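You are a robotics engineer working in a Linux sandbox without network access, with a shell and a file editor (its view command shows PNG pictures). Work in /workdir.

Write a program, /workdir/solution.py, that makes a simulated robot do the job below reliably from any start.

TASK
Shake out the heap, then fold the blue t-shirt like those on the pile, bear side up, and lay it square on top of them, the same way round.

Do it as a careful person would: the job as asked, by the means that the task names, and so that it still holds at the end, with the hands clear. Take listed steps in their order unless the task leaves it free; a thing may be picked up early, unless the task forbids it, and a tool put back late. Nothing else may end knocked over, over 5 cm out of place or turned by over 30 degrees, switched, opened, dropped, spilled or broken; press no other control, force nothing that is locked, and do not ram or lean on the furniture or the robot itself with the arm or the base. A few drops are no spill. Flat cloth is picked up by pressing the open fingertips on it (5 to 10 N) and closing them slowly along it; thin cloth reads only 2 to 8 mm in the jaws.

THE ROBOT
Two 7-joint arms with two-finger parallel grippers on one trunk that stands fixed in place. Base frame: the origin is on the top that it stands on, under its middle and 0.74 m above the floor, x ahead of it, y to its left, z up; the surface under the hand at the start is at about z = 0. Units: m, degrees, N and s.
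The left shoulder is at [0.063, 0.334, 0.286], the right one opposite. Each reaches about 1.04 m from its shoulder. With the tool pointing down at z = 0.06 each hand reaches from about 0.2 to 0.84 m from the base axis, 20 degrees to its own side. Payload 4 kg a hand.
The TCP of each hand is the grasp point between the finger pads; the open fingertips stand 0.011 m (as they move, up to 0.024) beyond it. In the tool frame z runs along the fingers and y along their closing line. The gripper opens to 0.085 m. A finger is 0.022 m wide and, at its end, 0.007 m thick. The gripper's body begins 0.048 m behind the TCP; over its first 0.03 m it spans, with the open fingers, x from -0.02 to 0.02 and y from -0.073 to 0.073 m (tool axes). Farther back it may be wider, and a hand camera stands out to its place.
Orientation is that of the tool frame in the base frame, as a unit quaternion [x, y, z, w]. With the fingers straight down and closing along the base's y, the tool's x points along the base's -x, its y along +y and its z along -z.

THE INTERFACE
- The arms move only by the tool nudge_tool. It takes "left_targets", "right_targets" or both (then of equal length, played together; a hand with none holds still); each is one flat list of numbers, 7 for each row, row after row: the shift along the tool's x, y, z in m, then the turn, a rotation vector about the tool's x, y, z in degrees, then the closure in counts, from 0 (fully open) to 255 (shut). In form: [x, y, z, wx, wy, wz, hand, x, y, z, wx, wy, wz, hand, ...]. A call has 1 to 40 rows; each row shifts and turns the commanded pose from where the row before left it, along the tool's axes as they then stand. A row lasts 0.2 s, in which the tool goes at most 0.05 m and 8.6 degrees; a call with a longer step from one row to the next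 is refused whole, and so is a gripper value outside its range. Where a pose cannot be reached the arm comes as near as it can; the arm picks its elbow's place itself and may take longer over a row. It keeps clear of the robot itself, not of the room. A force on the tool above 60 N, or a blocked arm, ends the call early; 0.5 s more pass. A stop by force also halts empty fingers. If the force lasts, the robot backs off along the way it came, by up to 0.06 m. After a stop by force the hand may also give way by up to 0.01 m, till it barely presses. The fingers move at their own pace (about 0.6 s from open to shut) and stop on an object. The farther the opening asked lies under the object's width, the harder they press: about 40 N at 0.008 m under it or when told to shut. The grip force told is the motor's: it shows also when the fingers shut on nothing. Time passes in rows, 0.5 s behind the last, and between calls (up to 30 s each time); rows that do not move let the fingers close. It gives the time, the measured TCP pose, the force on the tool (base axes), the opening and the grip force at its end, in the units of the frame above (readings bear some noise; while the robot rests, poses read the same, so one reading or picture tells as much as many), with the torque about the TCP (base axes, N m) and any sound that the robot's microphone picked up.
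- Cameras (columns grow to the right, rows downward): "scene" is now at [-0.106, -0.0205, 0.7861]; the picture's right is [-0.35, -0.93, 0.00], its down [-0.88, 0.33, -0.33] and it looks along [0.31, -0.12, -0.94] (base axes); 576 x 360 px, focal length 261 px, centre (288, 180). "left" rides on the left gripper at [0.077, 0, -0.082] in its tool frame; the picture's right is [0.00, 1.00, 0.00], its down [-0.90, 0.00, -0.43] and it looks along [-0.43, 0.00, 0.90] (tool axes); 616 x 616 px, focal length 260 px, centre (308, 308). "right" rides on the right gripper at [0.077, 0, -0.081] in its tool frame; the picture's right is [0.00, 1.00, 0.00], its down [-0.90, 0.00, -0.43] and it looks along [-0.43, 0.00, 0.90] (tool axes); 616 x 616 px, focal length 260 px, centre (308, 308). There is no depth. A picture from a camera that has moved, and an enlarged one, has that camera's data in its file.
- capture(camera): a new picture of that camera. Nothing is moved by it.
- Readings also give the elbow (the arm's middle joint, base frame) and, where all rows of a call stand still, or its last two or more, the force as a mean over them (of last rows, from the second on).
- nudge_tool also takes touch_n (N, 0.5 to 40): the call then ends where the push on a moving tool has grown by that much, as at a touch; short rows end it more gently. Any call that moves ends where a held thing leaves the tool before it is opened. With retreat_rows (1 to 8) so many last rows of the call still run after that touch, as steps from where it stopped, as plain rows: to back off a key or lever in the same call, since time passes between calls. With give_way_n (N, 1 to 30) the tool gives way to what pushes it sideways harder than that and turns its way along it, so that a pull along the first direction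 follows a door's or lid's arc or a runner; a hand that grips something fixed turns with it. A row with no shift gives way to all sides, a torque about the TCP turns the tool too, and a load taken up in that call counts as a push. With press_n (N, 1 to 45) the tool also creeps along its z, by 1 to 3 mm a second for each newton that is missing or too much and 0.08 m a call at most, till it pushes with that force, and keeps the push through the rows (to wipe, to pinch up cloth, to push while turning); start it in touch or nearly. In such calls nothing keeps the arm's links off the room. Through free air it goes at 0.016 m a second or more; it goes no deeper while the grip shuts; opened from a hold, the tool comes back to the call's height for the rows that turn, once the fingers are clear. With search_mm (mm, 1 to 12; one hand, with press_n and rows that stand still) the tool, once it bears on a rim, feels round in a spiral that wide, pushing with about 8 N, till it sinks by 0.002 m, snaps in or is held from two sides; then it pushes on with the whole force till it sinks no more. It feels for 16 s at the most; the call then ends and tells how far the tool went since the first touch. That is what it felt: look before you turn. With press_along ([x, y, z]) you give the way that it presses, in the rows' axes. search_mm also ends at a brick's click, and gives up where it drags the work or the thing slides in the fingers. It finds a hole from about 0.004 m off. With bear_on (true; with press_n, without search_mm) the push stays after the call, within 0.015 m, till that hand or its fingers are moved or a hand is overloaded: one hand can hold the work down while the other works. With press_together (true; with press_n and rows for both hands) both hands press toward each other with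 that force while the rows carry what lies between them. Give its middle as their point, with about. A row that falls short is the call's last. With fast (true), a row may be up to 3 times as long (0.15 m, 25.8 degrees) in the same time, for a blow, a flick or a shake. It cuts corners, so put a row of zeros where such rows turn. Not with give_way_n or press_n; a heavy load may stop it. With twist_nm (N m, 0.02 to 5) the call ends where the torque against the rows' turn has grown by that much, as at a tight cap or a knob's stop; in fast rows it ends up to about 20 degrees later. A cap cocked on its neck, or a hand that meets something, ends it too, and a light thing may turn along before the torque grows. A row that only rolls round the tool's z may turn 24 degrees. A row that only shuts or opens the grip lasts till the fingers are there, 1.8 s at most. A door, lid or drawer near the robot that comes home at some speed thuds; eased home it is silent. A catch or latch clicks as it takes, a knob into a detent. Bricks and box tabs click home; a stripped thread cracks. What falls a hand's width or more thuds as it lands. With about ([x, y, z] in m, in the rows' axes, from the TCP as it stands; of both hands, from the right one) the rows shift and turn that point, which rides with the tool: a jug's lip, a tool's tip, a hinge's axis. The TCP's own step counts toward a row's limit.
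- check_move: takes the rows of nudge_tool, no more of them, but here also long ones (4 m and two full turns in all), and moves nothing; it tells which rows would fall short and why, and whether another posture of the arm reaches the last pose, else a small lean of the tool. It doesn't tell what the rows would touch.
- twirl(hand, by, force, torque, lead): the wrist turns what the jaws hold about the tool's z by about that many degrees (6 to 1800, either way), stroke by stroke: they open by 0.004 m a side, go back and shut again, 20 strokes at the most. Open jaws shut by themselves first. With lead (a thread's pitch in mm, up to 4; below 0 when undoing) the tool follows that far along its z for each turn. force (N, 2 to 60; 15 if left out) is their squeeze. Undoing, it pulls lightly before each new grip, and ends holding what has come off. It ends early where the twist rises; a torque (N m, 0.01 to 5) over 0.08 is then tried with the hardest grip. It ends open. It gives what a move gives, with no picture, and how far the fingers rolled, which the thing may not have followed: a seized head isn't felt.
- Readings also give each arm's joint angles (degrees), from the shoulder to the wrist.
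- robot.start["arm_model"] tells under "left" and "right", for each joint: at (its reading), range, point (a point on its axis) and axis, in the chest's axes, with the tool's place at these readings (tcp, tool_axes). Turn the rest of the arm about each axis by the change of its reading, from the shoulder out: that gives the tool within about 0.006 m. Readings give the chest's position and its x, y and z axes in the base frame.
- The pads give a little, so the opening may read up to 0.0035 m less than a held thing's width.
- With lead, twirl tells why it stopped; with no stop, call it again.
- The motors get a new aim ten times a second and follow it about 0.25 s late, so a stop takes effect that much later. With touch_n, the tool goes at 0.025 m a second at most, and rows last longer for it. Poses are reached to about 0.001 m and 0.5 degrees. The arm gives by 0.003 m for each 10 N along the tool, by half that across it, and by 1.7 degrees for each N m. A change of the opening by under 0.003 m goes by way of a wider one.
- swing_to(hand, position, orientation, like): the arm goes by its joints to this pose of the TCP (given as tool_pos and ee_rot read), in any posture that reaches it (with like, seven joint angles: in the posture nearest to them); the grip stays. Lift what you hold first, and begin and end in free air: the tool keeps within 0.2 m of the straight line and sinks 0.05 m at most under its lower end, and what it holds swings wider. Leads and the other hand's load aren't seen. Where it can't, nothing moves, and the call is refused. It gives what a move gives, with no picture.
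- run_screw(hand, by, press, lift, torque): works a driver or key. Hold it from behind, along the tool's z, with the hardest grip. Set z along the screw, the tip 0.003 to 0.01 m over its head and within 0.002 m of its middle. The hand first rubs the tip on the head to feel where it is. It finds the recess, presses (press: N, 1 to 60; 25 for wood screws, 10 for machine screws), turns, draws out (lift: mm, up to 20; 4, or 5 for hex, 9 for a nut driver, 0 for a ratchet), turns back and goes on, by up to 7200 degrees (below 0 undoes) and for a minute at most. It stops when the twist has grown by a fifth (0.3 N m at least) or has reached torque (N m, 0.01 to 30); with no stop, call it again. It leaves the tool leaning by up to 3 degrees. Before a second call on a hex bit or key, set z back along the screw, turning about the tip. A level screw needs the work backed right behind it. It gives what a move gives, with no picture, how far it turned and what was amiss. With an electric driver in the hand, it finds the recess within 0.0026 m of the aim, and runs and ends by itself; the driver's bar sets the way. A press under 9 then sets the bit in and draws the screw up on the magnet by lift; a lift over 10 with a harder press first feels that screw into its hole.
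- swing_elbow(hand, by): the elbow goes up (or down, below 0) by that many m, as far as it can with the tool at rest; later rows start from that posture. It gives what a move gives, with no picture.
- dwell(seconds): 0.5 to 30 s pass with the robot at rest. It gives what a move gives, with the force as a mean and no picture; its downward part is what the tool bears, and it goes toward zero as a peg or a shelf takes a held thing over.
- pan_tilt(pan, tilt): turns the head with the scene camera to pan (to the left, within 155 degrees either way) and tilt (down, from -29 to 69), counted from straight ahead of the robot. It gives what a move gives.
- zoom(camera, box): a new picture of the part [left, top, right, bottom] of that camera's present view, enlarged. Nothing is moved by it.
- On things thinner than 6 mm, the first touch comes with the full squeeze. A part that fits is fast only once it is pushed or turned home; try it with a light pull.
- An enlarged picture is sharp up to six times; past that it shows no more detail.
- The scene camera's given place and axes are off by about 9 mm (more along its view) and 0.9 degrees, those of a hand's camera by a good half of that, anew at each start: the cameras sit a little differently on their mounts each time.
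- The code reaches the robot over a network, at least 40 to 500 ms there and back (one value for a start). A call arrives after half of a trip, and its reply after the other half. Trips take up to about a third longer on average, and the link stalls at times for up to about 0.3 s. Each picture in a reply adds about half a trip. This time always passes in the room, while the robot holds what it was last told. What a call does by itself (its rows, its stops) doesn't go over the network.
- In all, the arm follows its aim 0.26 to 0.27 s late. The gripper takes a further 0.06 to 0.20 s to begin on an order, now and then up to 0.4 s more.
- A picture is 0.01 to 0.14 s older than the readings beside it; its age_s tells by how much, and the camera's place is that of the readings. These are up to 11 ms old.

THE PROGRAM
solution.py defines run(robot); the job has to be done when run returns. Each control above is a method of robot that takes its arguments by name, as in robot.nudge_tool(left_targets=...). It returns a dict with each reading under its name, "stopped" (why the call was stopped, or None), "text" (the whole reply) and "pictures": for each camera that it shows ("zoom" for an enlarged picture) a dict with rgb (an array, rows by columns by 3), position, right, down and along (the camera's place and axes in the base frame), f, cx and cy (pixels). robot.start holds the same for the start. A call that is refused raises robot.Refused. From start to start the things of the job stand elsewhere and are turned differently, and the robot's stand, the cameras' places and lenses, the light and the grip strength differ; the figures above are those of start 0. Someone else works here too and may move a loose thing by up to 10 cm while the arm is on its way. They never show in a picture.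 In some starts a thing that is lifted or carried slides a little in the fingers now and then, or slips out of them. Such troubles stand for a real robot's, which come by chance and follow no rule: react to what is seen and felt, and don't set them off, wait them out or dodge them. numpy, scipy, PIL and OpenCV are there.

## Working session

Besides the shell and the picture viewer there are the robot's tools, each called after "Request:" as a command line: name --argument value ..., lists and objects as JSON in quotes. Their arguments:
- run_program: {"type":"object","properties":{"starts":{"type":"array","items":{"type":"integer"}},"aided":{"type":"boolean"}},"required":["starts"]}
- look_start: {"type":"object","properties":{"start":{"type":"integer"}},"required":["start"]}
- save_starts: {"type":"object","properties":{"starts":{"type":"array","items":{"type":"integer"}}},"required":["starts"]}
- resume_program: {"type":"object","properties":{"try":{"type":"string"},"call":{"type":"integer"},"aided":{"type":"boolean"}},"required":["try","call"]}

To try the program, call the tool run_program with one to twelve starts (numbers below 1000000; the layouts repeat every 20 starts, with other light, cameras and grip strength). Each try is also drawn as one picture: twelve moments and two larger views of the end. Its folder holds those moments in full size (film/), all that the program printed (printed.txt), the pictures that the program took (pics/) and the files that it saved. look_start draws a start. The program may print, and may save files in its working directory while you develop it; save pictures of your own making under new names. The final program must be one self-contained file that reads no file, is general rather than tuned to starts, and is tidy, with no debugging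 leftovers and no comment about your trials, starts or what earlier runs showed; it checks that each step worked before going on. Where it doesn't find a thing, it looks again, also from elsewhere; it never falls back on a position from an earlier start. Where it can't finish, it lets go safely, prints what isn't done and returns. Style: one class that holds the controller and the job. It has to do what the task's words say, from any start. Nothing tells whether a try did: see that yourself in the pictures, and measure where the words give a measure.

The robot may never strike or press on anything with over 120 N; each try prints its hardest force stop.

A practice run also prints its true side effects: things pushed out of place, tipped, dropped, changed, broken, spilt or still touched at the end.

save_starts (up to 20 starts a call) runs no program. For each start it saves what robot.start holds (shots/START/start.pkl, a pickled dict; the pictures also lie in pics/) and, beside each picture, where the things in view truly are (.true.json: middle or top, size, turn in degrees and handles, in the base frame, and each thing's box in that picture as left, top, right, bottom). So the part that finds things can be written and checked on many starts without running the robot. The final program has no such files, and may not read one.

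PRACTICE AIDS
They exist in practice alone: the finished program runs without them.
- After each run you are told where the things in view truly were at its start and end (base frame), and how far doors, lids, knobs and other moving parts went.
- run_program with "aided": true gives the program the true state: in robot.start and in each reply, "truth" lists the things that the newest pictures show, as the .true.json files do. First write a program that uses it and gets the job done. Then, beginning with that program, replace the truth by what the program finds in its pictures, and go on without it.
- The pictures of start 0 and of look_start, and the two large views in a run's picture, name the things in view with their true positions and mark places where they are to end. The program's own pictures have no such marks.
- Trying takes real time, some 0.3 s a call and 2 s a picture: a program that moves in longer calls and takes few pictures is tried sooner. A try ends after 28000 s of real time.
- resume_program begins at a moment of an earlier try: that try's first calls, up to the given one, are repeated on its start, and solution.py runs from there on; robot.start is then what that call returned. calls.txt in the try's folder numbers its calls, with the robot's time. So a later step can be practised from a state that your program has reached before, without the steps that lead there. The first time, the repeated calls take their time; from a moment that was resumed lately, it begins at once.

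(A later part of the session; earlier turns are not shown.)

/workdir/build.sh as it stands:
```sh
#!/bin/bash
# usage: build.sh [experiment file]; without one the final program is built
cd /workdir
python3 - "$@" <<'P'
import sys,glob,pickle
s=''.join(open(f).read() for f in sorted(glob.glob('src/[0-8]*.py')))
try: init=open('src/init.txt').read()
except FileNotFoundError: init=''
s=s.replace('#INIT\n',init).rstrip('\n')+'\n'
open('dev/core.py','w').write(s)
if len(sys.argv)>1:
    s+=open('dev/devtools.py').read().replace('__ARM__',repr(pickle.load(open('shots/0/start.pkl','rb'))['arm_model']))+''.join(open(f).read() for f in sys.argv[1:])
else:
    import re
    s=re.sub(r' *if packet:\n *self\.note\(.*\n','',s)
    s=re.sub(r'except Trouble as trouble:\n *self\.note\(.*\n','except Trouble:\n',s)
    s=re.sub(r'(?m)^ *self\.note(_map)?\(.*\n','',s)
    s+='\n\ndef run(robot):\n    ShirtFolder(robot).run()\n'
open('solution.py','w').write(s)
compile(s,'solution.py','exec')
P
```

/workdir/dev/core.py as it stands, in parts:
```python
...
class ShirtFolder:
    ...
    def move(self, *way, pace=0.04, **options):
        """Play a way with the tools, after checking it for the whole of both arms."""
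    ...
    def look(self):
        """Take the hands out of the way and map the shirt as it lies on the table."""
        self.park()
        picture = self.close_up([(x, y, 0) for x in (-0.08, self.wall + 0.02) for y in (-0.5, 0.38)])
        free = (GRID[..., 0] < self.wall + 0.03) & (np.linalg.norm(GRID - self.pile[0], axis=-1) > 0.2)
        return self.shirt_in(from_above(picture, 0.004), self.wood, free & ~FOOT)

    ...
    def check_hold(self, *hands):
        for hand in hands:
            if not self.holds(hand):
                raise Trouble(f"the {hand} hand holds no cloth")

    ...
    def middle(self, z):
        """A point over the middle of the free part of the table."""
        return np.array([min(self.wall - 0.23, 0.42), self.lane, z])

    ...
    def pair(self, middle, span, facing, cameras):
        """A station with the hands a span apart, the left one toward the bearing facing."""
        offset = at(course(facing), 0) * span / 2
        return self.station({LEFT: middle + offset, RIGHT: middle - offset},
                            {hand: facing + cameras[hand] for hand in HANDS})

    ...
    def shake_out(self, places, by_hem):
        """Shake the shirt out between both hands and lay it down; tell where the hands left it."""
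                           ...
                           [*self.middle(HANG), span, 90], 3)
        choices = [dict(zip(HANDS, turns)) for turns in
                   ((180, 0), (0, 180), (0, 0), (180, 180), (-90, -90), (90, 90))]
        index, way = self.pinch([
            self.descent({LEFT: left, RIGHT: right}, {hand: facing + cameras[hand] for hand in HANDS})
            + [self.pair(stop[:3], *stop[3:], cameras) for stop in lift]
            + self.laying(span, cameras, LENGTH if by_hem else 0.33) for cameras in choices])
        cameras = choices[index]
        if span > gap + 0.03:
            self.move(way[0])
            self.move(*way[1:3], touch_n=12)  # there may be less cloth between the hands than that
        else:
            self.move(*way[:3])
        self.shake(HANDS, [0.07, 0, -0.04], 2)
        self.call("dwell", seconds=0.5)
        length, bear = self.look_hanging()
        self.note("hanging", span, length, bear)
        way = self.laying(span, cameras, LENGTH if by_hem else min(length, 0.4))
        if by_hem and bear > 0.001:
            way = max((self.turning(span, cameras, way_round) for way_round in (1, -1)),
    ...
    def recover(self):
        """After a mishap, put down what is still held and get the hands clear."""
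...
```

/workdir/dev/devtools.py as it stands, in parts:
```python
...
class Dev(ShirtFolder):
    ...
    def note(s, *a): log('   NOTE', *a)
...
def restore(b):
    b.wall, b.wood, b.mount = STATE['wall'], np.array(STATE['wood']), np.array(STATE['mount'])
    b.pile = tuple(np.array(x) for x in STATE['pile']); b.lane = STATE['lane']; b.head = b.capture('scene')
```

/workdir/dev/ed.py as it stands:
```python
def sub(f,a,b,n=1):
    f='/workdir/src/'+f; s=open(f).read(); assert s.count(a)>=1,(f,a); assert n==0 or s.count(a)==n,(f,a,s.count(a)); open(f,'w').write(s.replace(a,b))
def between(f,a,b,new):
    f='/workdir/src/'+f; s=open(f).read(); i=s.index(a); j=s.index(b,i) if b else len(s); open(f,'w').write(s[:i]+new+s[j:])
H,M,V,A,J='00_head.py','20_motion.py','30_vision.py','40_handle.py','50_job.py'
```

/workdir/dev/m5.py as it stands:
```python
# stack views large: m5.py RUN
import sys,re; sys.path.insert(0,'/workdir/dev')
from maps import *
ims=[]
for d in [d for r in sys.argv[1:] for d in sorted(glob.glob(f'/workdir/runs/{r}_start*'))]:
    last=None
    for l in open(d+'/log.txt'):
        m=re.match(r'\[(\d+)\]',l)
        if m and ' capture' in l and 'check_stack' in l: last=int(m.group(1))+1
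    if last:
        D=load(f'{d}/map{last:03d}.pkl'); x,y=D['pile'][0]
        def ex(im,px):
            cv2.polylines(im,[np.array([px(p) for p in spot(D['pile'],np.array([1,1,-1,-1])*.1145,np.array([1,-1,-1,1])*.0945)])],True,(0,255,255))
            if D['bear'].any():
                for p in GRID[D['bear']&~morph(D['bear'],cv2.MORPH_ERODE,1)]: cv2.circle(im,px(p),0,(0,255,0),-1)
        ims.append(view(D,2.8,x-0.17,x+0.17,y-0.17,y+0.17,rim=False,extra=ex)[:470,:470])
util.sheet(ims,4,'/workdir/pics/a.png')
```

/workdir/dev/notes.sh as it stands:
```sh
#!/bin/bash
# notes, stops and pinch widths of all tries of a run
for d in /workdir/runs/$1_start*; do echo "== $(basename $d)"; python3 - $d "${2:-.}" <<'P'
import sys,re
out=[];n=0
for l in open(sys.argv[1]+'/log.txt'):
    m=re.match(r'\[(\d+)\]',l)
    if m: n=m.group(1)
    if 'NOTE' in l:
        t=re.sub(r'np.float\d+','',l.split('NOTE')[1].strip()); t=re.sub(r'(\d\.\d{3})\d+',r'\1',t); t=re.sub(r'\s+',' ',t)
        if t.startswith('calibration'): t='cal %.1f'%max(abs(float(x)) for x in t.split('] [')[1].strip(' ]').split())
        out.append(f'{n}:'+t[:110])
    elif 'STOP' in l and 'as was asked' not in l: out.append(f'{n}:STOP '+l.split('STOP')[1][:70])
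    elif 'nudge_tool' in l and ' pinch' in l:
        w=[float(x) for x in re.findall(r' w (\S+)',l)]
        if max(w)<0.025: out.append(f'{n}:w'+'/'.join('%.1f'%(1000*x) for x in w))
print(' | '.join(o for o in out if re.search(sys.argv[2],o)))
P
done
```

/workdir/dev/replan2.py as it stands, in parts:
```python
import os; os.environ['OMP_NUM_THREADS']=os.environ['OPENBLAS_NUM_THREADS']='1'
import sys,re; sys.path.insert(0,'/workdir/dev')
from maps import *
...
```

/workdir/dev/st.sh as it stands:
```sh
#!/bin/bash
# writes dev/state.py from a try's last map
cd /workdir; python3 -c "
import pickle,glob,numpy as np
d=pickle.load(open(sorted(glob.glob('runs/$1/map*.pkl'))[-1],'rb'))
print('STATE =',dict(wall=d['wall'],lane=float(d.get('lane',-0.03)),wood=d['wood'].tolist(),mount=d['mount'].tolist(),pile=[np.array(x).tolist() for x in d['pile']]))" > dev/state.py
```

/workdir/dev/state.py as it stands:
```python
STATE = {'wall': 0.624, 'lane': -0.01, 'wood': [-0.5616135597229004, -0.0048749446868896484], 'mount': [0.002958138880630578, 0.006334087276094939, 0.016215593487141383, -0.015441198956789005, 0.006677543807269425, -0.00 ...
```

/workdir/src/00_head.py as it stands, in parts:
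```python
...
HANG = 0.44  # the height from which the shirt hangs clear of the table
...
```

View /workdir/pics/a.png

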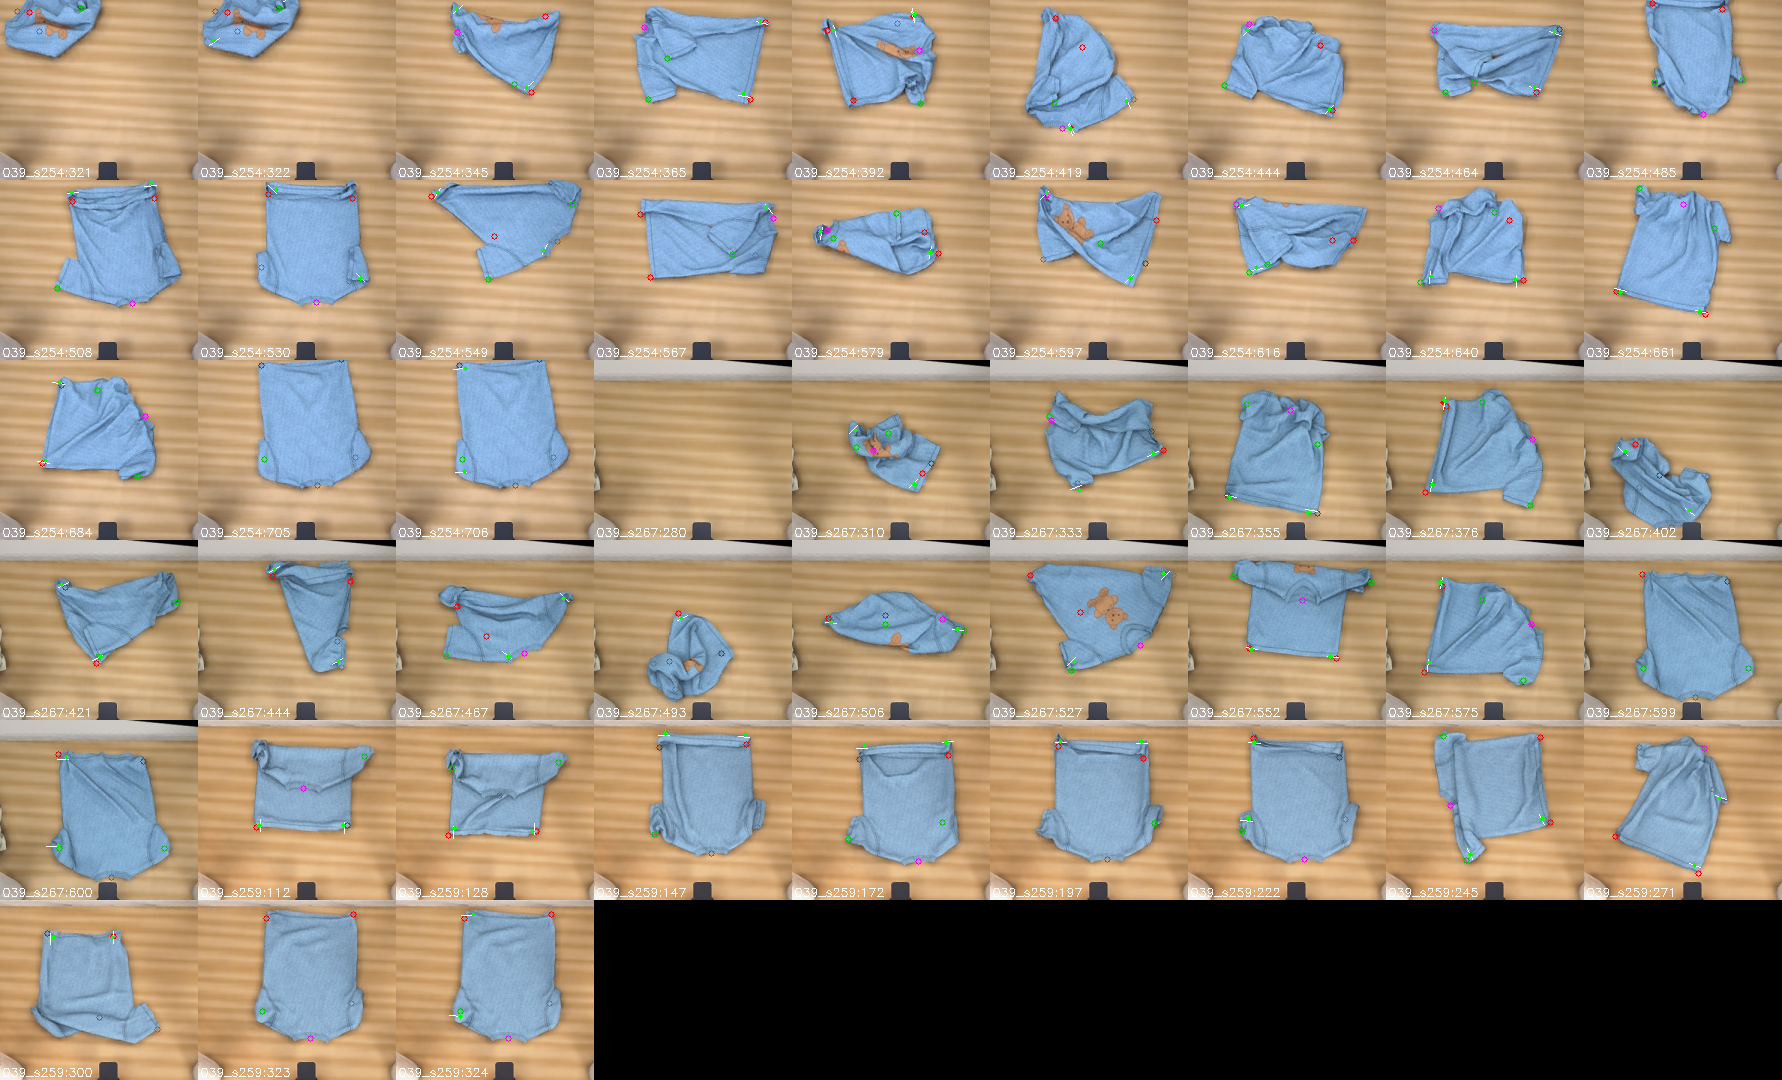

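Request:
run_program --starts '[265,266,268,269,270,271,272,273,274,275,276,283]' --aided true

```text
start 265: the program ran to its end; ended at 612 s after 269 calls; force stops 0; side effects: none; picture: runs/040_start265/film.png
truly, at the start (base frame, m): blue t-shirt middle [0.041, -0.137, 0.032], its own corners (two of the hem, then the upper outer ends) [[0.046, -0.216, 0.001], [0.036, -0.144, 0.001], [0.139, -0.088, 0.001], [-0.036, -0.192, 0.001]], the middle of its top edge [0.063, -0.053, 0.005], 21% lying open
truly, at the end (base frame, m): blue t-shirt middle [0.001, -0.636, 0.064], its own corners (two of the hem, then the upper outer ends) [[0.098, -0.61, 0.062], [0.109, -0.673, 0.058], [-0.015, -0.697, 0.06], [-0.032, -0.599, 0.06]], the middle of its top edge [0.108, -0.626, 0.061], 27% lying open; guest towel middle [0.297, 0.399, 0.023], its own corners [[0.422, 0.428, 0.001], [0.309, 0.441, 0.004], [0.151, 0.456, 0.003], [0.284, 0.357, 0.017]], 18% lying open; folded blue t-shirt middle [0.001, -0.635, 0.04], turned -81.0 degrees; folded blue t-shirt middle [0.013, -0.624, 0.019], turned -83.0 degrees; stacking board middle [0.006, -0.63, 0.005], turned -82.0 degrees

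start 266: the program ran to its end; ended at 472 s after 228 calls; force stops 0; side effects: none; picture: runs/040_start266/film.png
truly, at the start (base frame, m): blue t-shirt middle [0.191, -0.187, 0.032], its own corners (two of the hem, then the upper outer ends) [[0.195, -0.266, 0.001], [0.186, -0.194, 0.001], [0.289, -0.138, 0.001], [0.114, -0.242, 0.001]], the middle of its top edge [0.213, -0.103, 0.005], 21% lying open; folded blue t-shirt middle [0.194, -0.617, 0.04], turned -63.0 degrees; folded blue t-shirt middle [0.201, -0.613, 0.019], turned -66.0 degrees; stacking board middle [0.196, -0.611, 0.005], turned -64.0 degrees
truly, at the end (base frame, m): blue t-shirt middle [0.198, -0.619, 0.065], its own corners (two of the hem, then the upper outer ends) [[0.265, -0.57, 0.065], [0.306, -0.609, 0.06], [0.211, -0.674, 0.07], [0.216, -0.619, 0.068]], the middle of its top edge [0.297, -0.571, 0.058], 29% lying open; guest towel middle [0.447, 0.349, 0.023], its own corners [[0.572, 0.378, 0.001], [0.459, 0.39, 0.004], [0.301, 0.406, 0.003], [0.434, 0.306, 0.017]], 18% lying open; folded blue t-shirt middle [0.194, -0.617, 0.04], turned -63.0 degrees; folded blue t-shirt middle [0.201, -0.613, 0.019], turned -66.0 degrees; stacking board middle [0.196, -0.611, 0.005], turned -64.0 degrees

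start 268: the program ran to its end; ended at 879 s after 356 calls; force stops 0; side effects: none; picture: runs/040_start268/film.png
truly, at the start (base frame, m): blue t-shirt middle [0.109, -0.093, 0.032], its own corners (two of the hem, then the upper outer ends) [[0.105, -0.014, 0.001], [0.114, -0.086, 0.001], [0.011, -0.142, 0.001], [0.186, -0.038, 0.001]], the middle of its top edge [0.087, -0.177, 0.005], 20% lying open; folded blue t-shirt middle [0.077, -0.575, 0.04], turned -99.0 degrees; folded blue t-shirt middle [0.087, -0.578, 0.019], turned -101.0 degrees
truly, at the end (base frame, m): blue t-shirt middle [0.083, -0.572, 0.065], its own corners (two of the hem, then the upper outer ends) [[0.178, -0.548, 0.06], [0.172, -0.632, 0.058], [0.028, -0.605, 0.06], [0.051, -0.531, 0.061]], the middle of its top edge [0.192, -0.606, 0.056], 26% lying open; guest towel middle [0.347, 0.449, 0.023], its own corners [[0.472, 0.478, 0.001], [0.359, 0.491, 0.004], [0.201, 0.506, 0.003], [0.334, 0.407, 0.017]], 18% lying open; folded blue t-shirt middle [0.077, -0.575, 0.04], turned -99.0 degrees; folded blue t-shirt middle [0.087, -0.578, 0.019], turned -101.0 degrees; stacking board middle [0.083, -0.571, 0.005], turned -100.0 degrees

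start 269: the program ran to its end; ended at 973 s after 393 calls; force stops 0; side effects: none; picture: runs/040_start269/film.png
truly, at the start (base frame, m): blue t-shirt middle [0.109, -0.093, 0.032], its own corners (two of the hem, then the upper outer ends) [[0.105, -0.014, 0.001], [0.114, -0.086, 0.001], [0.011, -0.142, 0.001], [0.186, -0.038, 0.001]], the middle of its top edge [0.087, -0.177, 0.005], 20% lying open
truly, at the end (base frame, m): blue t-shirt middle [0.067, -0.548, 0.064], its own corners (two of the hem, then the upper outer ends) [[0.149, -0.467, 0.055], [0.163, -0.547, 0.068], [0.064, -0.577, 0.056], [0.013, -0.494, 0.06]], the middle of its top edge [0.168, -0.522, 0.058], 28% lying open; guest towel middle [0.347, 0.449, 0.023], its own corners [[0.472, 0.478, 0.001], [0.359, 0.491, 0.004], [0.201, 0.506, 0.003], [0.334, 0.407, 0.017]], 18% lying open; folded blue t-shirt middle [0.072, -0.561, 0.04], turned -73.0 degrees; folded blue t-shirt middle [0.082, -0.55, 0.019], turned -75.0 degrees; stacking board middle [0.076, -0.555, 0.005], turned -74.0 degrees

start 270: the program ran to its end; ended at 1179 s after 462 calls; force stops 0; side effects: none; picture: runs/040_start270/film.png
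truly, at the start (base frame, m): blue t-shirt middle [0.109, -0.093, 0.032], its own corners (two of the hem, then the upper outer ends) [[0.105, -0.014, 0.001], [0.114, -0.086, 0.001], [0.011, -0.142, 0.001], [0.186, -0.038, 0.001]], the middle of its top edge [0.087, -0.177, 0.005], 20% lying open; folded blue t-shirt middle [0.082, -0.535, 0.04], turned -90.0 degrees; folded blue t-shirt middle [0.092, -0.532, 0.019], turned -93.0 degrees
truly, at the end (base frame, m): blue t-shirt middle [0.084, -0.525, 0.065], its own corners (two of the hem, then the upper outer ends) [[0.195, -0.505, 0.054], [0.169, -0.598, 0.069], [0.052, -0.553, 0.057], [0.075, -0.449, 0.067]], the middle of its top edge [0.184, -0.538, 0.075], 27% lying open; guest towel middle [0.347, 0.449, 0.023], its own corners [[0.472, 0.478, 0.001], [0.359, 0.491, 0.004], [0.201, 0.506, 0.003], [0.334, 0.407, 0.017]], 18% lying open; folded blue t-shirt middle [0.082, -0.534, 0.04], turned -90.0 degrees; folded blue t-shirt middle [0.092, -0.532, 0.019], turned -93.0 degrees; stacking board middle [0.088, -0.53, 0.005], turned -91.0 degrees

start 271: the program ran to its end; ended at 661 s after 291 calls; force stops 0; side effects: none; picture: runs/040_start271/film.png
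truly, at the start (base frame, m): blue t-shirt middle [0.059, -0.143, 0.032], its own corners (two of the hem, then the upper outer ends) [[0.055, -0.064, 0.001], [0.064, -0.136, 0.001], [-0.039, -0.192, 0.001], [0.136, -0.088, 0.001]], the middle of its top edge [0.037, -0.227, 0.005], 20% lying open; folded blue t-shirt middle [0.067, -0.559, 0.04], turned -89.0 degrees; folded blue t-shirt middle [0.077, -0.555, 0.019], turned -91.0 degrees; stacking board middle [0.073, -0.555, 0.005], turned -90.0 degrees
truly, at the end (base frame, m): blue t-shirt middle [0.078, -0.556, 0.063], its own corners (two of the hem, then the upper outer ends) [[0.176, -0.517, 0.061], [0.18, -0.586, 0.063], [0.071, -0.577, 0.056], [0.093, -0.562, 0.072]], the middle of its top edge [0.184, -0.566, 0.059], 28% lying open; guest towel middle [0.297, 0.399, 0.023], its own corners [[0.422, 0.428, 0.001], [0.309, 0.441, 0.004], [0.151, 0.456, 0.003], [0.284, 0.357, 0.017]], 18% lying open; folded blue t-shirt middle [0.067, -0.559, 0.04], turned -89.0 degrees; folded blue t-shirt middle [0.077, -0.555, 0.019], turned -91.0 degrees; stacking board middle [0.073, -0.555, 0.005], turned -90.0 degrees

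start 272: the program ran to its end; ended at 629 s after 291 calls; force stops 0; side effects: none; picture: runs/040_start272/film.png
truly, at the start (base frame, m): blue t-shirt middle [0.041, -0.137, 0.032], its own corners (two of the hem, then the upper outer ends) [[0.046, -0.216, 0.001], [0.036, -0.144, 0.001], [0.139, -0.088, 0.001], [-0.036, -0.192, 0.001]], the middle of its top edge [0.063, -0.053, 0.005], 21% lying open; folded blue t-shirt middle [-0.001, -0.572, 0.04], turned -91.0 degrees; folded blue t-shirt middle [0.009, -0.57, 0.019], turned -94.0 degrees
truly, at the end (base frame, m): blue t-shirt middle [-0.001, -0.57, 0.064], its own corners (two of the hem, then the upper outer ends) [[0.094, -0.532, 0.06], [0.097, -0.597, 0.065], [-0.025, -0.596, 0.061], [-0.04, -0.48, 0.061]], the middle of its top edge [0.11, -0.578, 0.055], 27% lying open; guest towel middle [0.297, 0.399, 0.023], its own corners [[0.422, 0.428, 0.001], [0.309, 0.441, 0.004], [0.151, 0.456, 0.003], [0.284, 0.357, 0.017]], 18% lying open; folded blue t-shirt middle [-0.001, -0.572, 0.04], turned -91.0 degrees; folded blue t-shirt middle [0.009, -0.57, 0.019], turned -94.0 degrees; stacking board middle [0.004, -0.568, 0.005], turned -92.0 degrees

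start 273: the program ran to its end; ended at 1257 s after 456 calls; force stops 0; side effects: none; picture: runs/040_start273/film.png
truly, at the start (base frame, m): blue t-shirt middle [0.041, -0.137, 0.032], its own corners (two of the hem, then the upper outer ends) [[0.046, -0.216, 0.001], [0.036, -0.144, 0.001], [0.139, -0.088, 0.001], [-0.036, -0.192, 0.001]], the middle of its top edge [0.063, -0.053, 0.005], 21% lying open; folded blue t-shirt middle [0.074, -0.551, 0.04], turned -76.0 degrees; folded blue t-shirt middle [0.084, -0.539, 0.019], turned -78.0 degrees; stacking board middle [0.078, -0.546, 0.005], turned -77.0 degrees
truly, at the end (base frame, m): blue t-shirt middle [0.075, -0.555, 0.063], its own corners (two of the hem, then the upper outer ends) [[0.164, -0.471, 0.068], [0.216, -0.601, 0.053], [0.036, -0.583, 0.056], [0.039, -0.536, 0.06]], the middle of its top edge [0.173, -0.545, 0.056], 29% lying open; guest towel middle [0.297, 0.399, 0.023], its own corners [[0.422, 0.428, 0.001], [0.309, 0.441, 0.004], [0.151, 0.456, 0.003], [0.284, 0.357, 0.017]], 18% lying open; folded blue t-shirt middle [0.074, -0.551, 0.04], turned -76.0 degrees; folded blue t-shirt middle [0.084, -0.539, 0.019], turned -78.0 degrees; stacking board middle [0.078, -0.546, 0.005], turned -77.0 degrees

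start 274: the program ran to its end; ended at 495 s after 223 calls; force stops 0; side effects: none; picture: runs/040_start274/film.png
truly, at the start (base frame, m): blue t-shirt middle [0.159, -0.043, 0.032], its own corners (two of the hem, then the upper outer ends) [[0.155, 0.036, 0.001], [0.164, -0.036, 0.001], [0.061, -0.092, 0.001], [0.236, 0.012, 0.001]], the middle of its top edge [0.137, -0.127, 0.005], 20% lying open; folded blue t-shirt middle [0.193, -0.525, 0.04], turned -91.0 degrees; folded blue t-shirt middle [0.203, -0.523, 0.019], turned -94.0 degrees; stacking board middle [0.199, -0.52, 0.005], turned -93.0 degrees
truly, at the end (base frame, m): blue t-shirt middle [0.206, -0.522, 0.064], its own corners (two of the hem, then the upper outer ends) [[0.287, -0.508, 0.056], [0.297, -0.576, 0.061], [0.205, -0.497, 0.055], [0.232, -0.499, 0.056]], the middle of its top edge [0.318, -0.532, 0.037], 29% lying open; guest towel middle [0.397, 0.499, 0.023], its own corners [[0.522, 0.528, 0.001], [0.409, 0.54, 0.004], [0.251, 0.556, 0.003], [0.384, 0.456, 0.017]], 18% lying open; folded blue t-shirt middle [0.193, -0.525, 0.04], turned -91.0 degrees; folded blue t-shirt middle [0.203, -0.523, 0.019], turned -94.0 degrees; stacking board middle [0.199, -0.52, 0.005], turned -93.0 degrees

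start 275: the program ran to its end; ended at 570 s after 245 calls; force stops 0; side effects: none; picture: runs/040_start275/film.png
truly, at the start (base frame, m): blue t-shirt middle [0.041, -0.137, 0.032], its own corners (two of the hem, then the upper outer ends) [[0.046, -0.216, 0.001], [0.036, -0.144, 0.001], [0.139, -0.088, 0.001], [-0.036, -0.192, 0.001]], the middle of its top edge [0.063, -0.053, 0.005], 21% lying open
truly, at the end (base frame, m): blue t-shirt middle [-0.013, -0.571, 0.065], its own corners (two of the hem, then the upper outer ends) [[0.06, -0.542, 0.055], [0.088, -0.646, 0.063], [0.006, -0.636, 0.067], [-0.034, -0.557, 0.055]], the middle of its top edge [0.096, -0.564, 0.058], 30% lying open; guest towel middle [0.297, 0.399, 0.023], its own corners [[0.422, 0.428, 0.001], [0.309, 0.441, 0.004], [0.151, 0.456, 0.003], [0.284, 0.357, 0.017]], 18% lying open; folded blue t-shirt middle [-0.007, -0.575, 0.04], turned -87.0 degrees; folded blue t-shirt middle [0.004, -0.57, 0.019], turned -90.0 degrees; stacking board middle [-0.002, -0.57, 0.005], turned -88.0 degrees

start 276: the program ran to its end; ended at 452 s after 214 calls; force stops 0; side effects: none; picture: runs/040_start276/film.png
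truly, at the start (base frame, m): blue t-shirt middle [0.191, -0.187, 0.032], its own corners (two of the hem, then the upper outer ends) [[0.196, -0.266, 0.001], [0.186, -0.194, 0.001], [0.289, -0.137, 0.001], [0.114, -0.242, 0.001]], the middle of its top edge [0.213, -0.103, 0.005], 21% lying open; folded blue t-shirt middle [0.135, -0.613, 0.04], turned -65.0 degrees; folded blue t-shirt middle [0.142, -0.607, 0.019], turned -68.0 degrees; stacking board middle [0.138, -0.607, 0.005], turned -66.0 degrees; guest towel middle [0.447, 0.349, 0.023], its own corners [[0.572, 0.378, 0.001], [0.459, 0.391, 0.004], [0.301, 0.406, 0.003], [0.434, 0.307, 0.017]], 18% lying open
truly, at the end (base frame, m): blue t-shirt middle [0.138, -0.61, 0.065], its own corners (two of the hem, then the upper outer ends) [[0.197, -0.559, 0.059], [0.248, -0.601, 0.058], [0.121, -0.611, 0.063], [0.122, -0.566, 0.062]], the middle of its top edge [0.25, -0.578, 0.059], 29% lying open; guest towel middle [0.447, 0.349, 0.023], its own corners [[0.572, 0.378, 0.001], [0.459, 0.391, 0.004], [0.301, 0.406, 0.003], [0.434, 0.307, 0.017]], 18% lying open; folded blue t-shirt middle [0.135, -0.613, 0.04], turned -65.0 degrees; folded blue t-shirt middle [0.142, -0.607, 0.019], turned -68.0 degrees; stacking board middle [0.138, -0.607, 0.005], turned -66.0 degrees

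start 283: the program ran to its end; ended at 551 s after 242 calls; force stops 0; side effects: none; picture: runs/040_start283/film.png
truly, at the start (base frame, m): blue t-shirt middle [0.191, -0.187, 0.032], its own corners (two of the hem, then the upper outer ends) [[0.195, -0.266, 0.001], [0.186, -0.194, 0.001], [0.289, -0.138, 0.001], [0.114, -0.242, 0.001]], the middle of its top edge [0.213, -0.103, 0.005], 21% lying open; folded blue t-shirt middle [0.246, -0.612, 0.04], turned -119.0 degrees; folded blue t-shirt middle [0.255, -0.608, 0.019], turned -122.0 degrees; stacking board middle [0.253, -0.61, 0.005], turned -121.0 degrees; guest towel middle [0.447, 0.349, 0.023], its own corners [[0.572, 0.378, 0.001], [0.459, 0.39, 0.004], [0.301, 0.406, 0.003], [0.434, 0.306, 0.017]], 18% lying open
truly, at the end (base frame, m): blue t-shirt middle [0.258, -0.614, 0.065], its own corners (two of the hem, then the upper outer ends) [[0.324, -0.617, 0.065], [0.314, -0.654, 0.056], [0.259, -0.625, 0.063], [0.357, -0.561, 0.056]], the middle of its top edge [0.36, -0.67, 0.035], 30% lying open; guest towel middle [0.447, 0.349, 0.023], its own corners [[0.572, 0.378, 0.001], [0.459, 0.39, 0.004], [0.301, 0.406, 0.003], [0.434, 0.306, 0.017]], 18% lying open; folded blue t-shirt middle [0.246, -0.611, 0.04], turned -119.0 degrees; folded blue t-shirt middle [0.255, -0.608, 0.019], turned -122.0 degrees; stacking board middle [0.253, -0.61, 0.005], turned -121.0 degrees
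```

```bash
cd /workdir; dev/notes.sh 040 'STOP|trouble|again|sleeves|fill|stacked' | sed 's/; the com[a-z ]*//g' | cut -c1-1200; python3 dev/slv.py 040 | head -16; python3 dev/m5.py 040
```

```text
== 040_start265
160:sleeves | 230:fill 0.943 | 267:stacked -0.041 0.005 -4.493 0.0
== 040_start266
124:sleeves | 184:fill 0.915 | 224:stacked -0.036 0.001 -0.987 0.0
== 040_start268
125:trouble stopped in row 12 (left hand): the force on the tool changed by as much as was asked| 147:STOP  stopped in row 6 (right hand): the held thing left the tool| 147:trouble stopped in row 6 (right hand): the held thing left the tool| 257:sleeves | 317:fill 0.898 | 353:stacked -0.025 -0.007 -0.050 0.0
== 040_start269
129:trouble stopped in row 11 (left hand): the force on the tool changed by as much as was asked| 173:trouble the left hand holds no cloth | 295:sleeves | 359:fill 0.964 | 392:stacked -0.038 0.011 3.488 0.0
== 040_start270
70:STOP  stopped in row 16 (left hand): the held thing left the tool| 70:trouble stopped in row 16 (left hand): the held thing left the tool| 355:sleeves | 421:fill 0.913 | 461:stacked -0.038 0.014 -3.528 0.0
== 040_start271
166:sleeves | 248:fill 0.922 | 289:stacked -0.032 0.003 -1.301 0.0
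== 040_start272
182:sleeves | 251:fill 0.945 | 290:stacked -0.037 0.003 1.309 0.0
== 040_start273
90:STOP  stopped in row 14 (right hand): the held thing left the tool| 90:trouble stopped in row 14 (right hand): the held thing left the tool| 341:sleeves | 413:fill 0.904 | 454:stacked -0.038 -0.004 -4.648 0.0
== 040_start274
124:sleeves | 184:fill 0.922 | 221:stacked -0.019 0.013 2.411 0.0
== 040_start275
135:sleeves | 204:fill 0.896 | 244:stacked -0.054 0.009 -8.476 0.0
== 040_start276
122:sleeves | 178:fill 0.901 | 212:stacked -0.044 0.004 -3.694 0.0
== 040_start283
89:STOP  stopped in row 7 (left hand): the held thing left the tool| 89:trouble stopped in row 7 (left hand): the held thing left the tool| 134:sleeves | 199:fill 0.884 | 237:stacked -0.039 0.018 3.018 0.0
packet +0.091 283 L flat out -0.050 z 0.012 grip out 0.013 along 0.365 strip +0.078 fill 0.885
packet +0.086 272 L flat out -0.014 z 0.001 grip out 0.029 along 0.356 strip +0.050 fill 0.946
packet +0.075 270 L flat out -0.007 z 0.001 grip out 0.023 along 0.349 strip +0.052 fill 0.913
packet +0.069 269 L flat out +0.025 z 0.004 grip out 0.039 along 0.305 strip +0.029 fill 0.965
packet +0.057 275 R flat out -0.041 z 0.010 grip out 0.017 along 0.368 strip +0.043 fill 0.897
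packet +0.056 265 R flat out +0.001 z 0.001 grip out 0.031 along 0.353 strip +0.011 fill 0.943
packet +0.052 266 R flat out +0.070 z 0.010 grip out 0.077 along 0.331 strip -0.025 fill 0.915
packet +0.047 276 L flat out +0.070 z 0.005 grip out 0.074 along 0.339 strip +0.001 fill 0.902
packet +0.040 265 L flat out -0.002 z 0.001 grip out 0.035 along 0.348 strip +0.058 fill 0.943
packet +0.038 268 R flat out +0.005 z 0.001 grip out 0.015 along 0.336 strip +0.027 fill 0.899
packet +0.032 268 L flat out +0.011 z 0.005 grip out 0.040 along 0.338 strip +0.009 fill 0.899
packet +0.028 269 R flat out +0.001 z 0.001 grip out 0.043 along 0.345 strip +0.029 fill 0.965
packet +0.028 273 L flat out +0.003 z 0.001 grip out 0.038 along 0.344 strip +0.025 fill 0.905
packet +0.026 272 R flat out +0.008 z 0.005 grip out 0.028 along 0.349 strip +0.028 fill 0.946
packet +0.026 270 R flat out -0.023 z 0.001 grip out 0.027 along 0.348 strip +0.059 fill 0.913
packet +0.022 274 L flat out -0.013 z 0.018 grip out 0.032 along 0.359 strip +0.008 fill 0.923
```

View /workdir/pics/a.png

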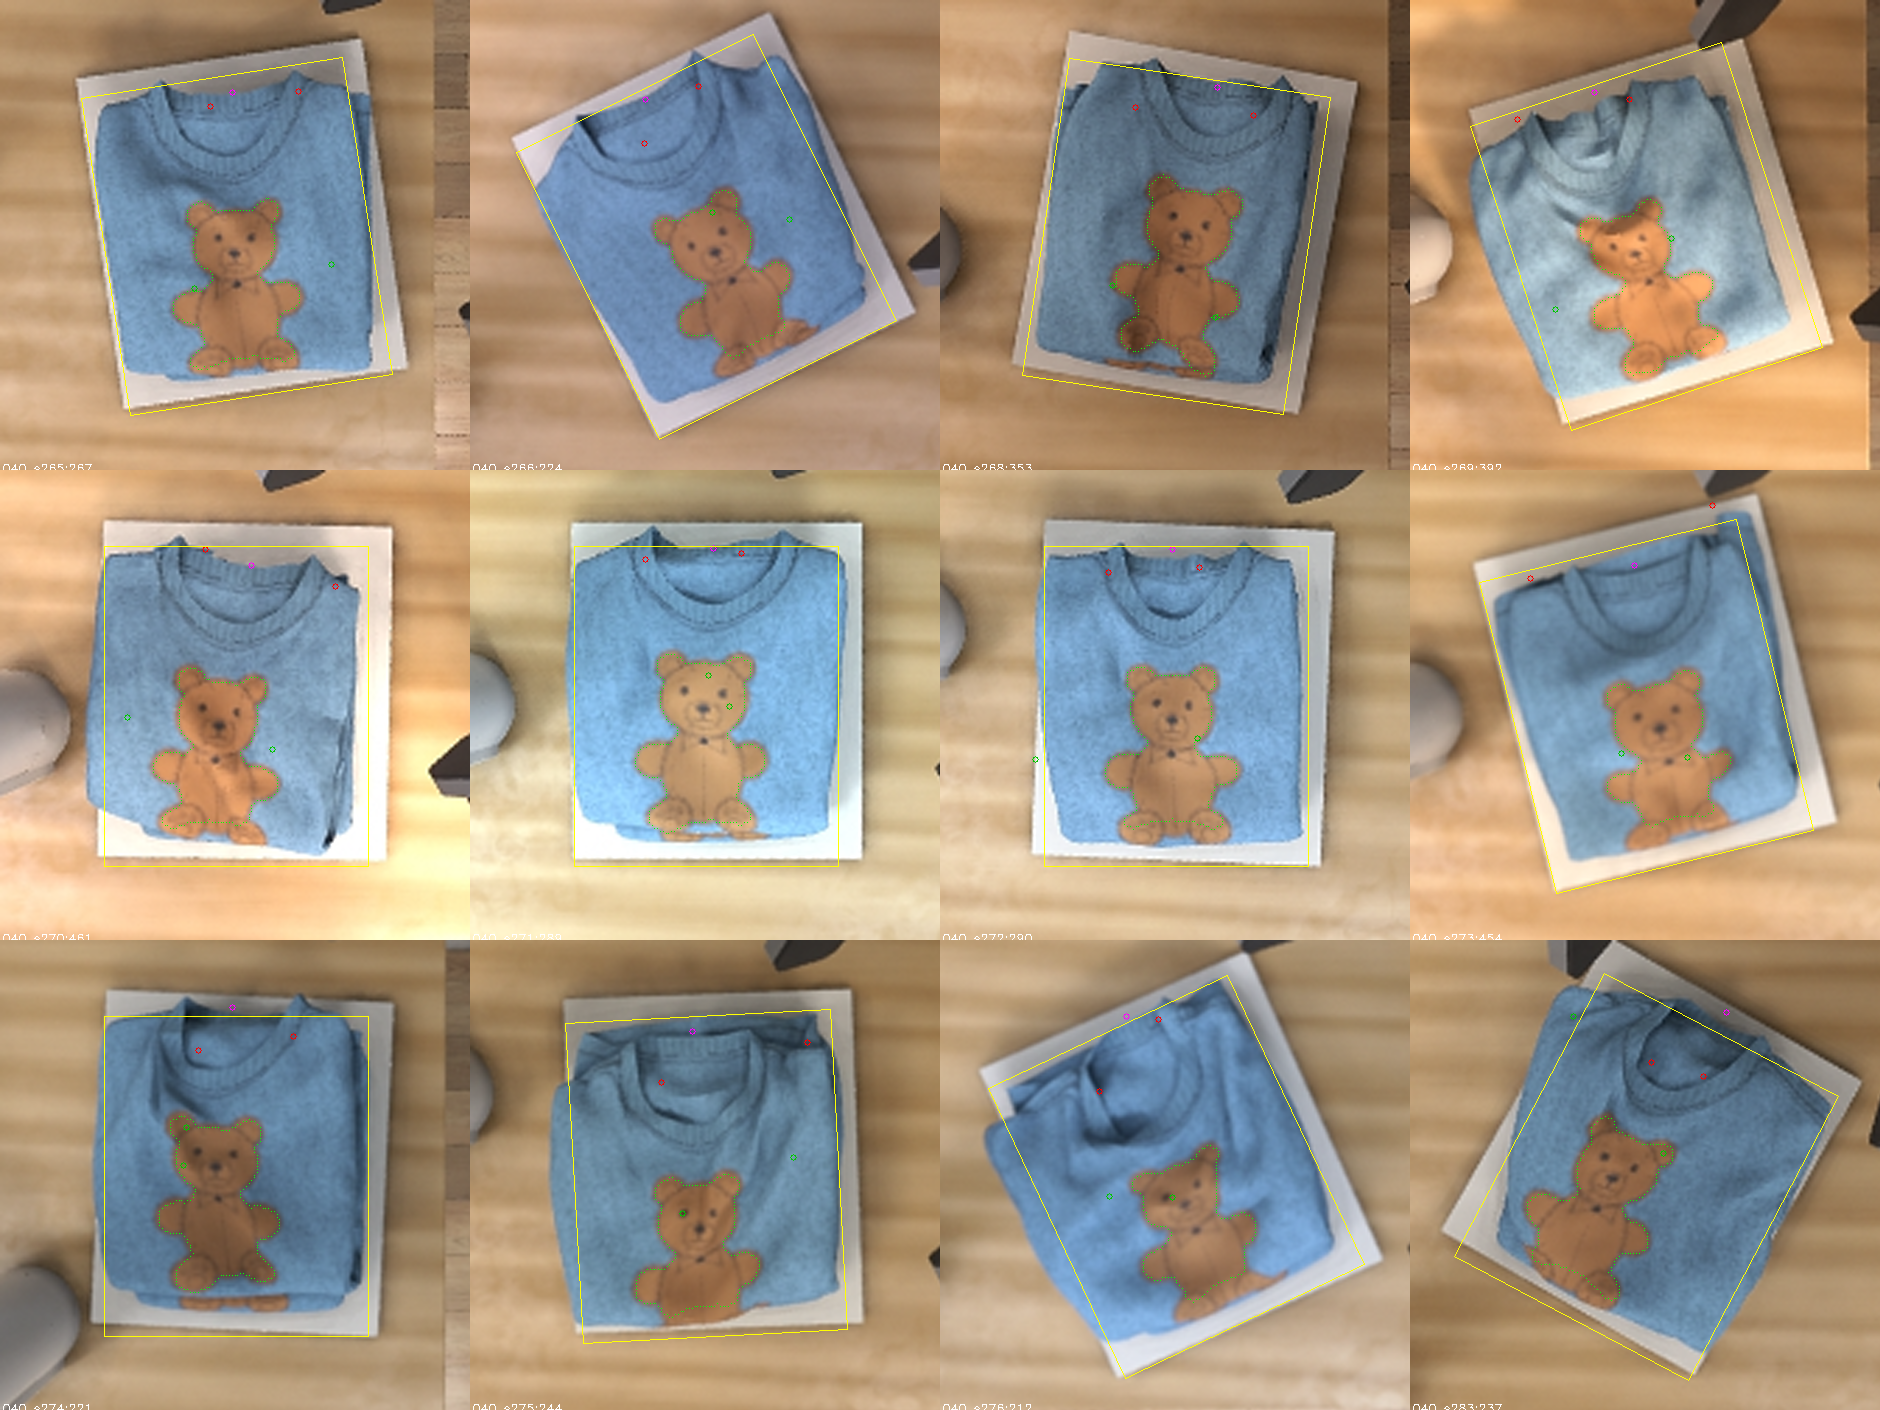

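```bash
cd /workdir && (grep -A4 '^\[124\]' runs/040_start268/log.txt; grep -A4 '^\[128\]' runs/040_start269/log.txt) | sed 's/ q \[[^]]*\]//g; s/the commanded[^|]*//' | cut -c1-360; python3 dev/m8.py 0.7 6 040_start268:100:140 040_start269:100:140
```

```text
[124] nudge_tool real 17.9 t=294.3 shake_out<first_with_room<spread | l [0.5088, 0.2094, 0.1728] w 0.0028 F [-1.4, -0.3, 0.3] m 0.040 e 4.7 | r [0.3522, 0.1465, 0.1729] w 0.0029 F [1.1, -0.6, -0.2] m 0.061 e 2.5
[125] nudge_tool real 107.7 t=309.8 shake_out<first_with_room<spread STOP stopped in row 12 (left hand): the force on the tool changed by as much as was asked; | l [0.414, 0.1449, 0.4053] w 0.0028 F [-2.2, -8.6, 0.0] m 0.048 e 49.4 | r [0.3785, -0.1117, 0.4024] w 0.0029 F [1.3, 8.3, 0.9] m 0.062 e 67.4
   NOTE trouble stopped in row 12 (left hand): the force on the tool changed by as much as was asked; 
[126] nudge_tool real 24.7 t=312.6 recover<spread<do_job | l [0.395, 0.0948, 0.0543] w 0.0028 F [-1.0, -5.5, 1.2] m 0.064 e 3.6 | r [0.3901, -0.1167, 0.0511] w 0.0029 F [-0.3, 5.2, 0.5] m 0.056 e 4.1
[127] nudge_tool real 27.4 t=315.3 let_go<recover<spread | l [0.3957, 0.0946, 0.0553] w 0.0242 F [0.0, -0.3, -0.6] m 0.064 e 4.7 | r [0.3902, -0.1165, 0.0506] w 0.0248 F [-0.3, -0.7, 0.0] m 0.057 e 4.1
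[128] nudge_tool real 14.6 t=281.1 shake_out<first_with_room<spread | l [0.4962, 0.1984, 0.1735] w 0.0036 F [-0.1, -0.9, 0.2] m 0.052 e 3.1 | r [0.3424, 0.1407, 0.1711] w 0.005 F [0.9, 0.4, 1.1] m 0.052 e 2.8
[129] nudge_tool real 101.0 t=295.9 shake_out<first_with_room<spread STOP stopped in row 11 (left hand): the force on the tool changed by as much as was asked; | l [0.4174, 0.1434, 0.3995] w 0.0036 F [-2.5, -8.5, -0.6] m 0.044 e 55.7 | r [0.3761, -0.1038, 0.3967] w 0.002 F [2.3, 8.3, 0.1] m 0.059 e 78.0
   NOTE trouble stopped in row 11 (left hand): the force on the tool changed by as much as was asked; 
[130] nudge_tool real 22.0 t=298.6 recover<spread<do_job | l [0.3976, 0.0933, 0.0544] w 0.0036 F [-0.7, -3.8, 1.8] m 0.059 e 5.1 | r [0.3883, -0.1143, 0.0519] w 0.002 F [1.0, 4.2, 0.6] m 0.057 e 7.3
[131] nudge_tool real 58.5 t=306.0 let_go<recover<spread | l [0.3984, 0.0912, 0.0559] w 0.0257 F [-0.2, 0.2, 0.5] m 0.060 e 6.1 | r [0.3879, -0.1132, 0.0525] w 0.025 F [0.3, 0.2, -0.6] m 0.056 e 7.2
```

View /workdir/pics/a.png

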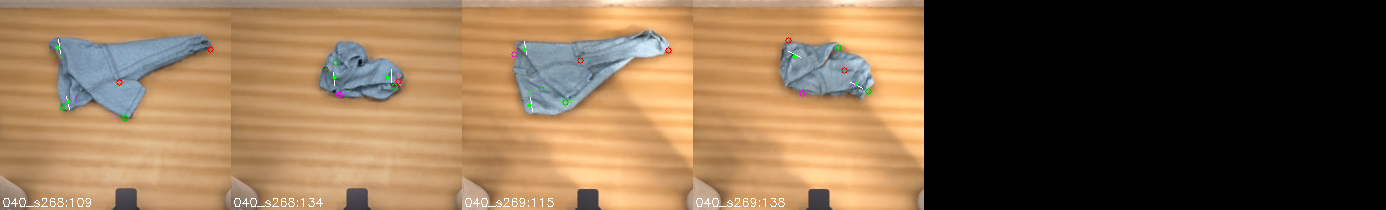

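```bash
cd /workdir && cp -r src /tmp/src_040 && cat > /tmp/e.py <<'E'
import sys; sys.path.insert(0,'/workdir/dev')
from ed import *
sub(A,'''        if span > gap + 0.03:
            self.move(way[0])
            self.move(*way[1:3], touch_n=12)  # there may be less cloth between the hands than that
''','''        if span > gap + 0.03:  # the cloth between the hands may come taut before they get there
            self.move(way[0])
            with contextlib.suppress(Trouble):
                self.move(*way[1:3], touch_n=12)
            self.check_hold(*HANDS)
            span = self.span() - 0.005
            self.move(self.pair(self.middle(HANG), span, 90, cameras))
''')
E
python3 /tmp/e.py; dev/st.sh 040_start269; cat > dev/x33.py <<'E'

def main(b):
    restore(b)
    shirt = b.look()
    try:
        b.shake_out([np.array([0.497,0.196]),np.array([0.338,0.178])], True)
    except Trouble as t:
        b.note('trouble', t); b.recover()
    b.look()
E
./build.sh dev/state.py dev/x33.py; grep -E '^\[12[5-7]\]' runs/040_start269/log.txt | sed 's/ q \[[^]]*\]//g' | cut -c1-250
```

```text
[125] swing_to real 1.6 t=269.4 approach<pinch | r [0.3394, 0.1549, 0.135] w 0.0246 F [1.5, 0.9, -0.1] m 0.088 dq 0 like [22, 70, -87, 84, -109, -81, -7]
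[126] nudge_tool real 2.9 t=270.9 pinch<shake_out<first_with_room | l [0.4993, 0.1847, 0.0347] w 0.0388 F [-0.9, -0.2, -0.5] m 0.040 e 1.0 | r [0.3406, 0.1564, 0.0325] w 0.0388 F [-0.8, 1.4, -0.5] m 0.076 e 2.9
[127] nudge_tool real 63.3 t=279.2 pinch<shake_out<first_with_room | l [0.4994, 0.183, 0.0267] w 0.0066 F [-2.5, -0.8, 5.0] m 0.040 e 8.3 | r [0.3417, 0.1583, 0.0289] w 0.0054 F [0.7, 0.2, 6.9] m 0.069 e 7.1
```

Request:
resume_program --try "040_start269" --call 115 --aided true

```text
start 269: the program ran to its end; ended at 321 s after 32 calls; force stops 0; side effects: none; picture: runs/041_start269/film.png
truly, at the start (base frame, m): blue t-shirt middle [0.109, -0.093, 0.032], its own corners (two of the hem, then the upper outer ends) [[0.105, -0.014, 0.001], [0.114, -0.086, 0.001], [0.011, -0.142, 0.001], [0.186, -0.038, 0.001]], the middle of its top edge [0.087, -0.177, 0.005], 20% lying open
truly, at the end (base frame, m): blue t-shirt middle [0.474, -0.011, 0.011], its own corners (two of the hem, then the upper outer ends) [[0.279, -0.141, 0.018], [0.281, 0.057, 0.001], [0.516, 0.025, 0.007], [0.574, -0.053, 0.011]], the middle of its top edge [0.56, 0.037, 0.044], 53% lying open; guest towel middle [0.347, 0.449, 0.023], its own corners [[0.472, 0.478, 0.001], [0.359, 0.491, 0.004], [0.201, 0.506, 0.003], [0.334, 0.407, 0.017]], 18% lying open; folded blue t-shirt middle [0.072, -0.561, 0.04], turned -73.0 degrees; folded blue t-shirt middle [0.082, -0.55, 0.019], turned -75.0 degrees; stacking board middle [0.076, -0.555, 0.005], turned -74.0 degrees
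```

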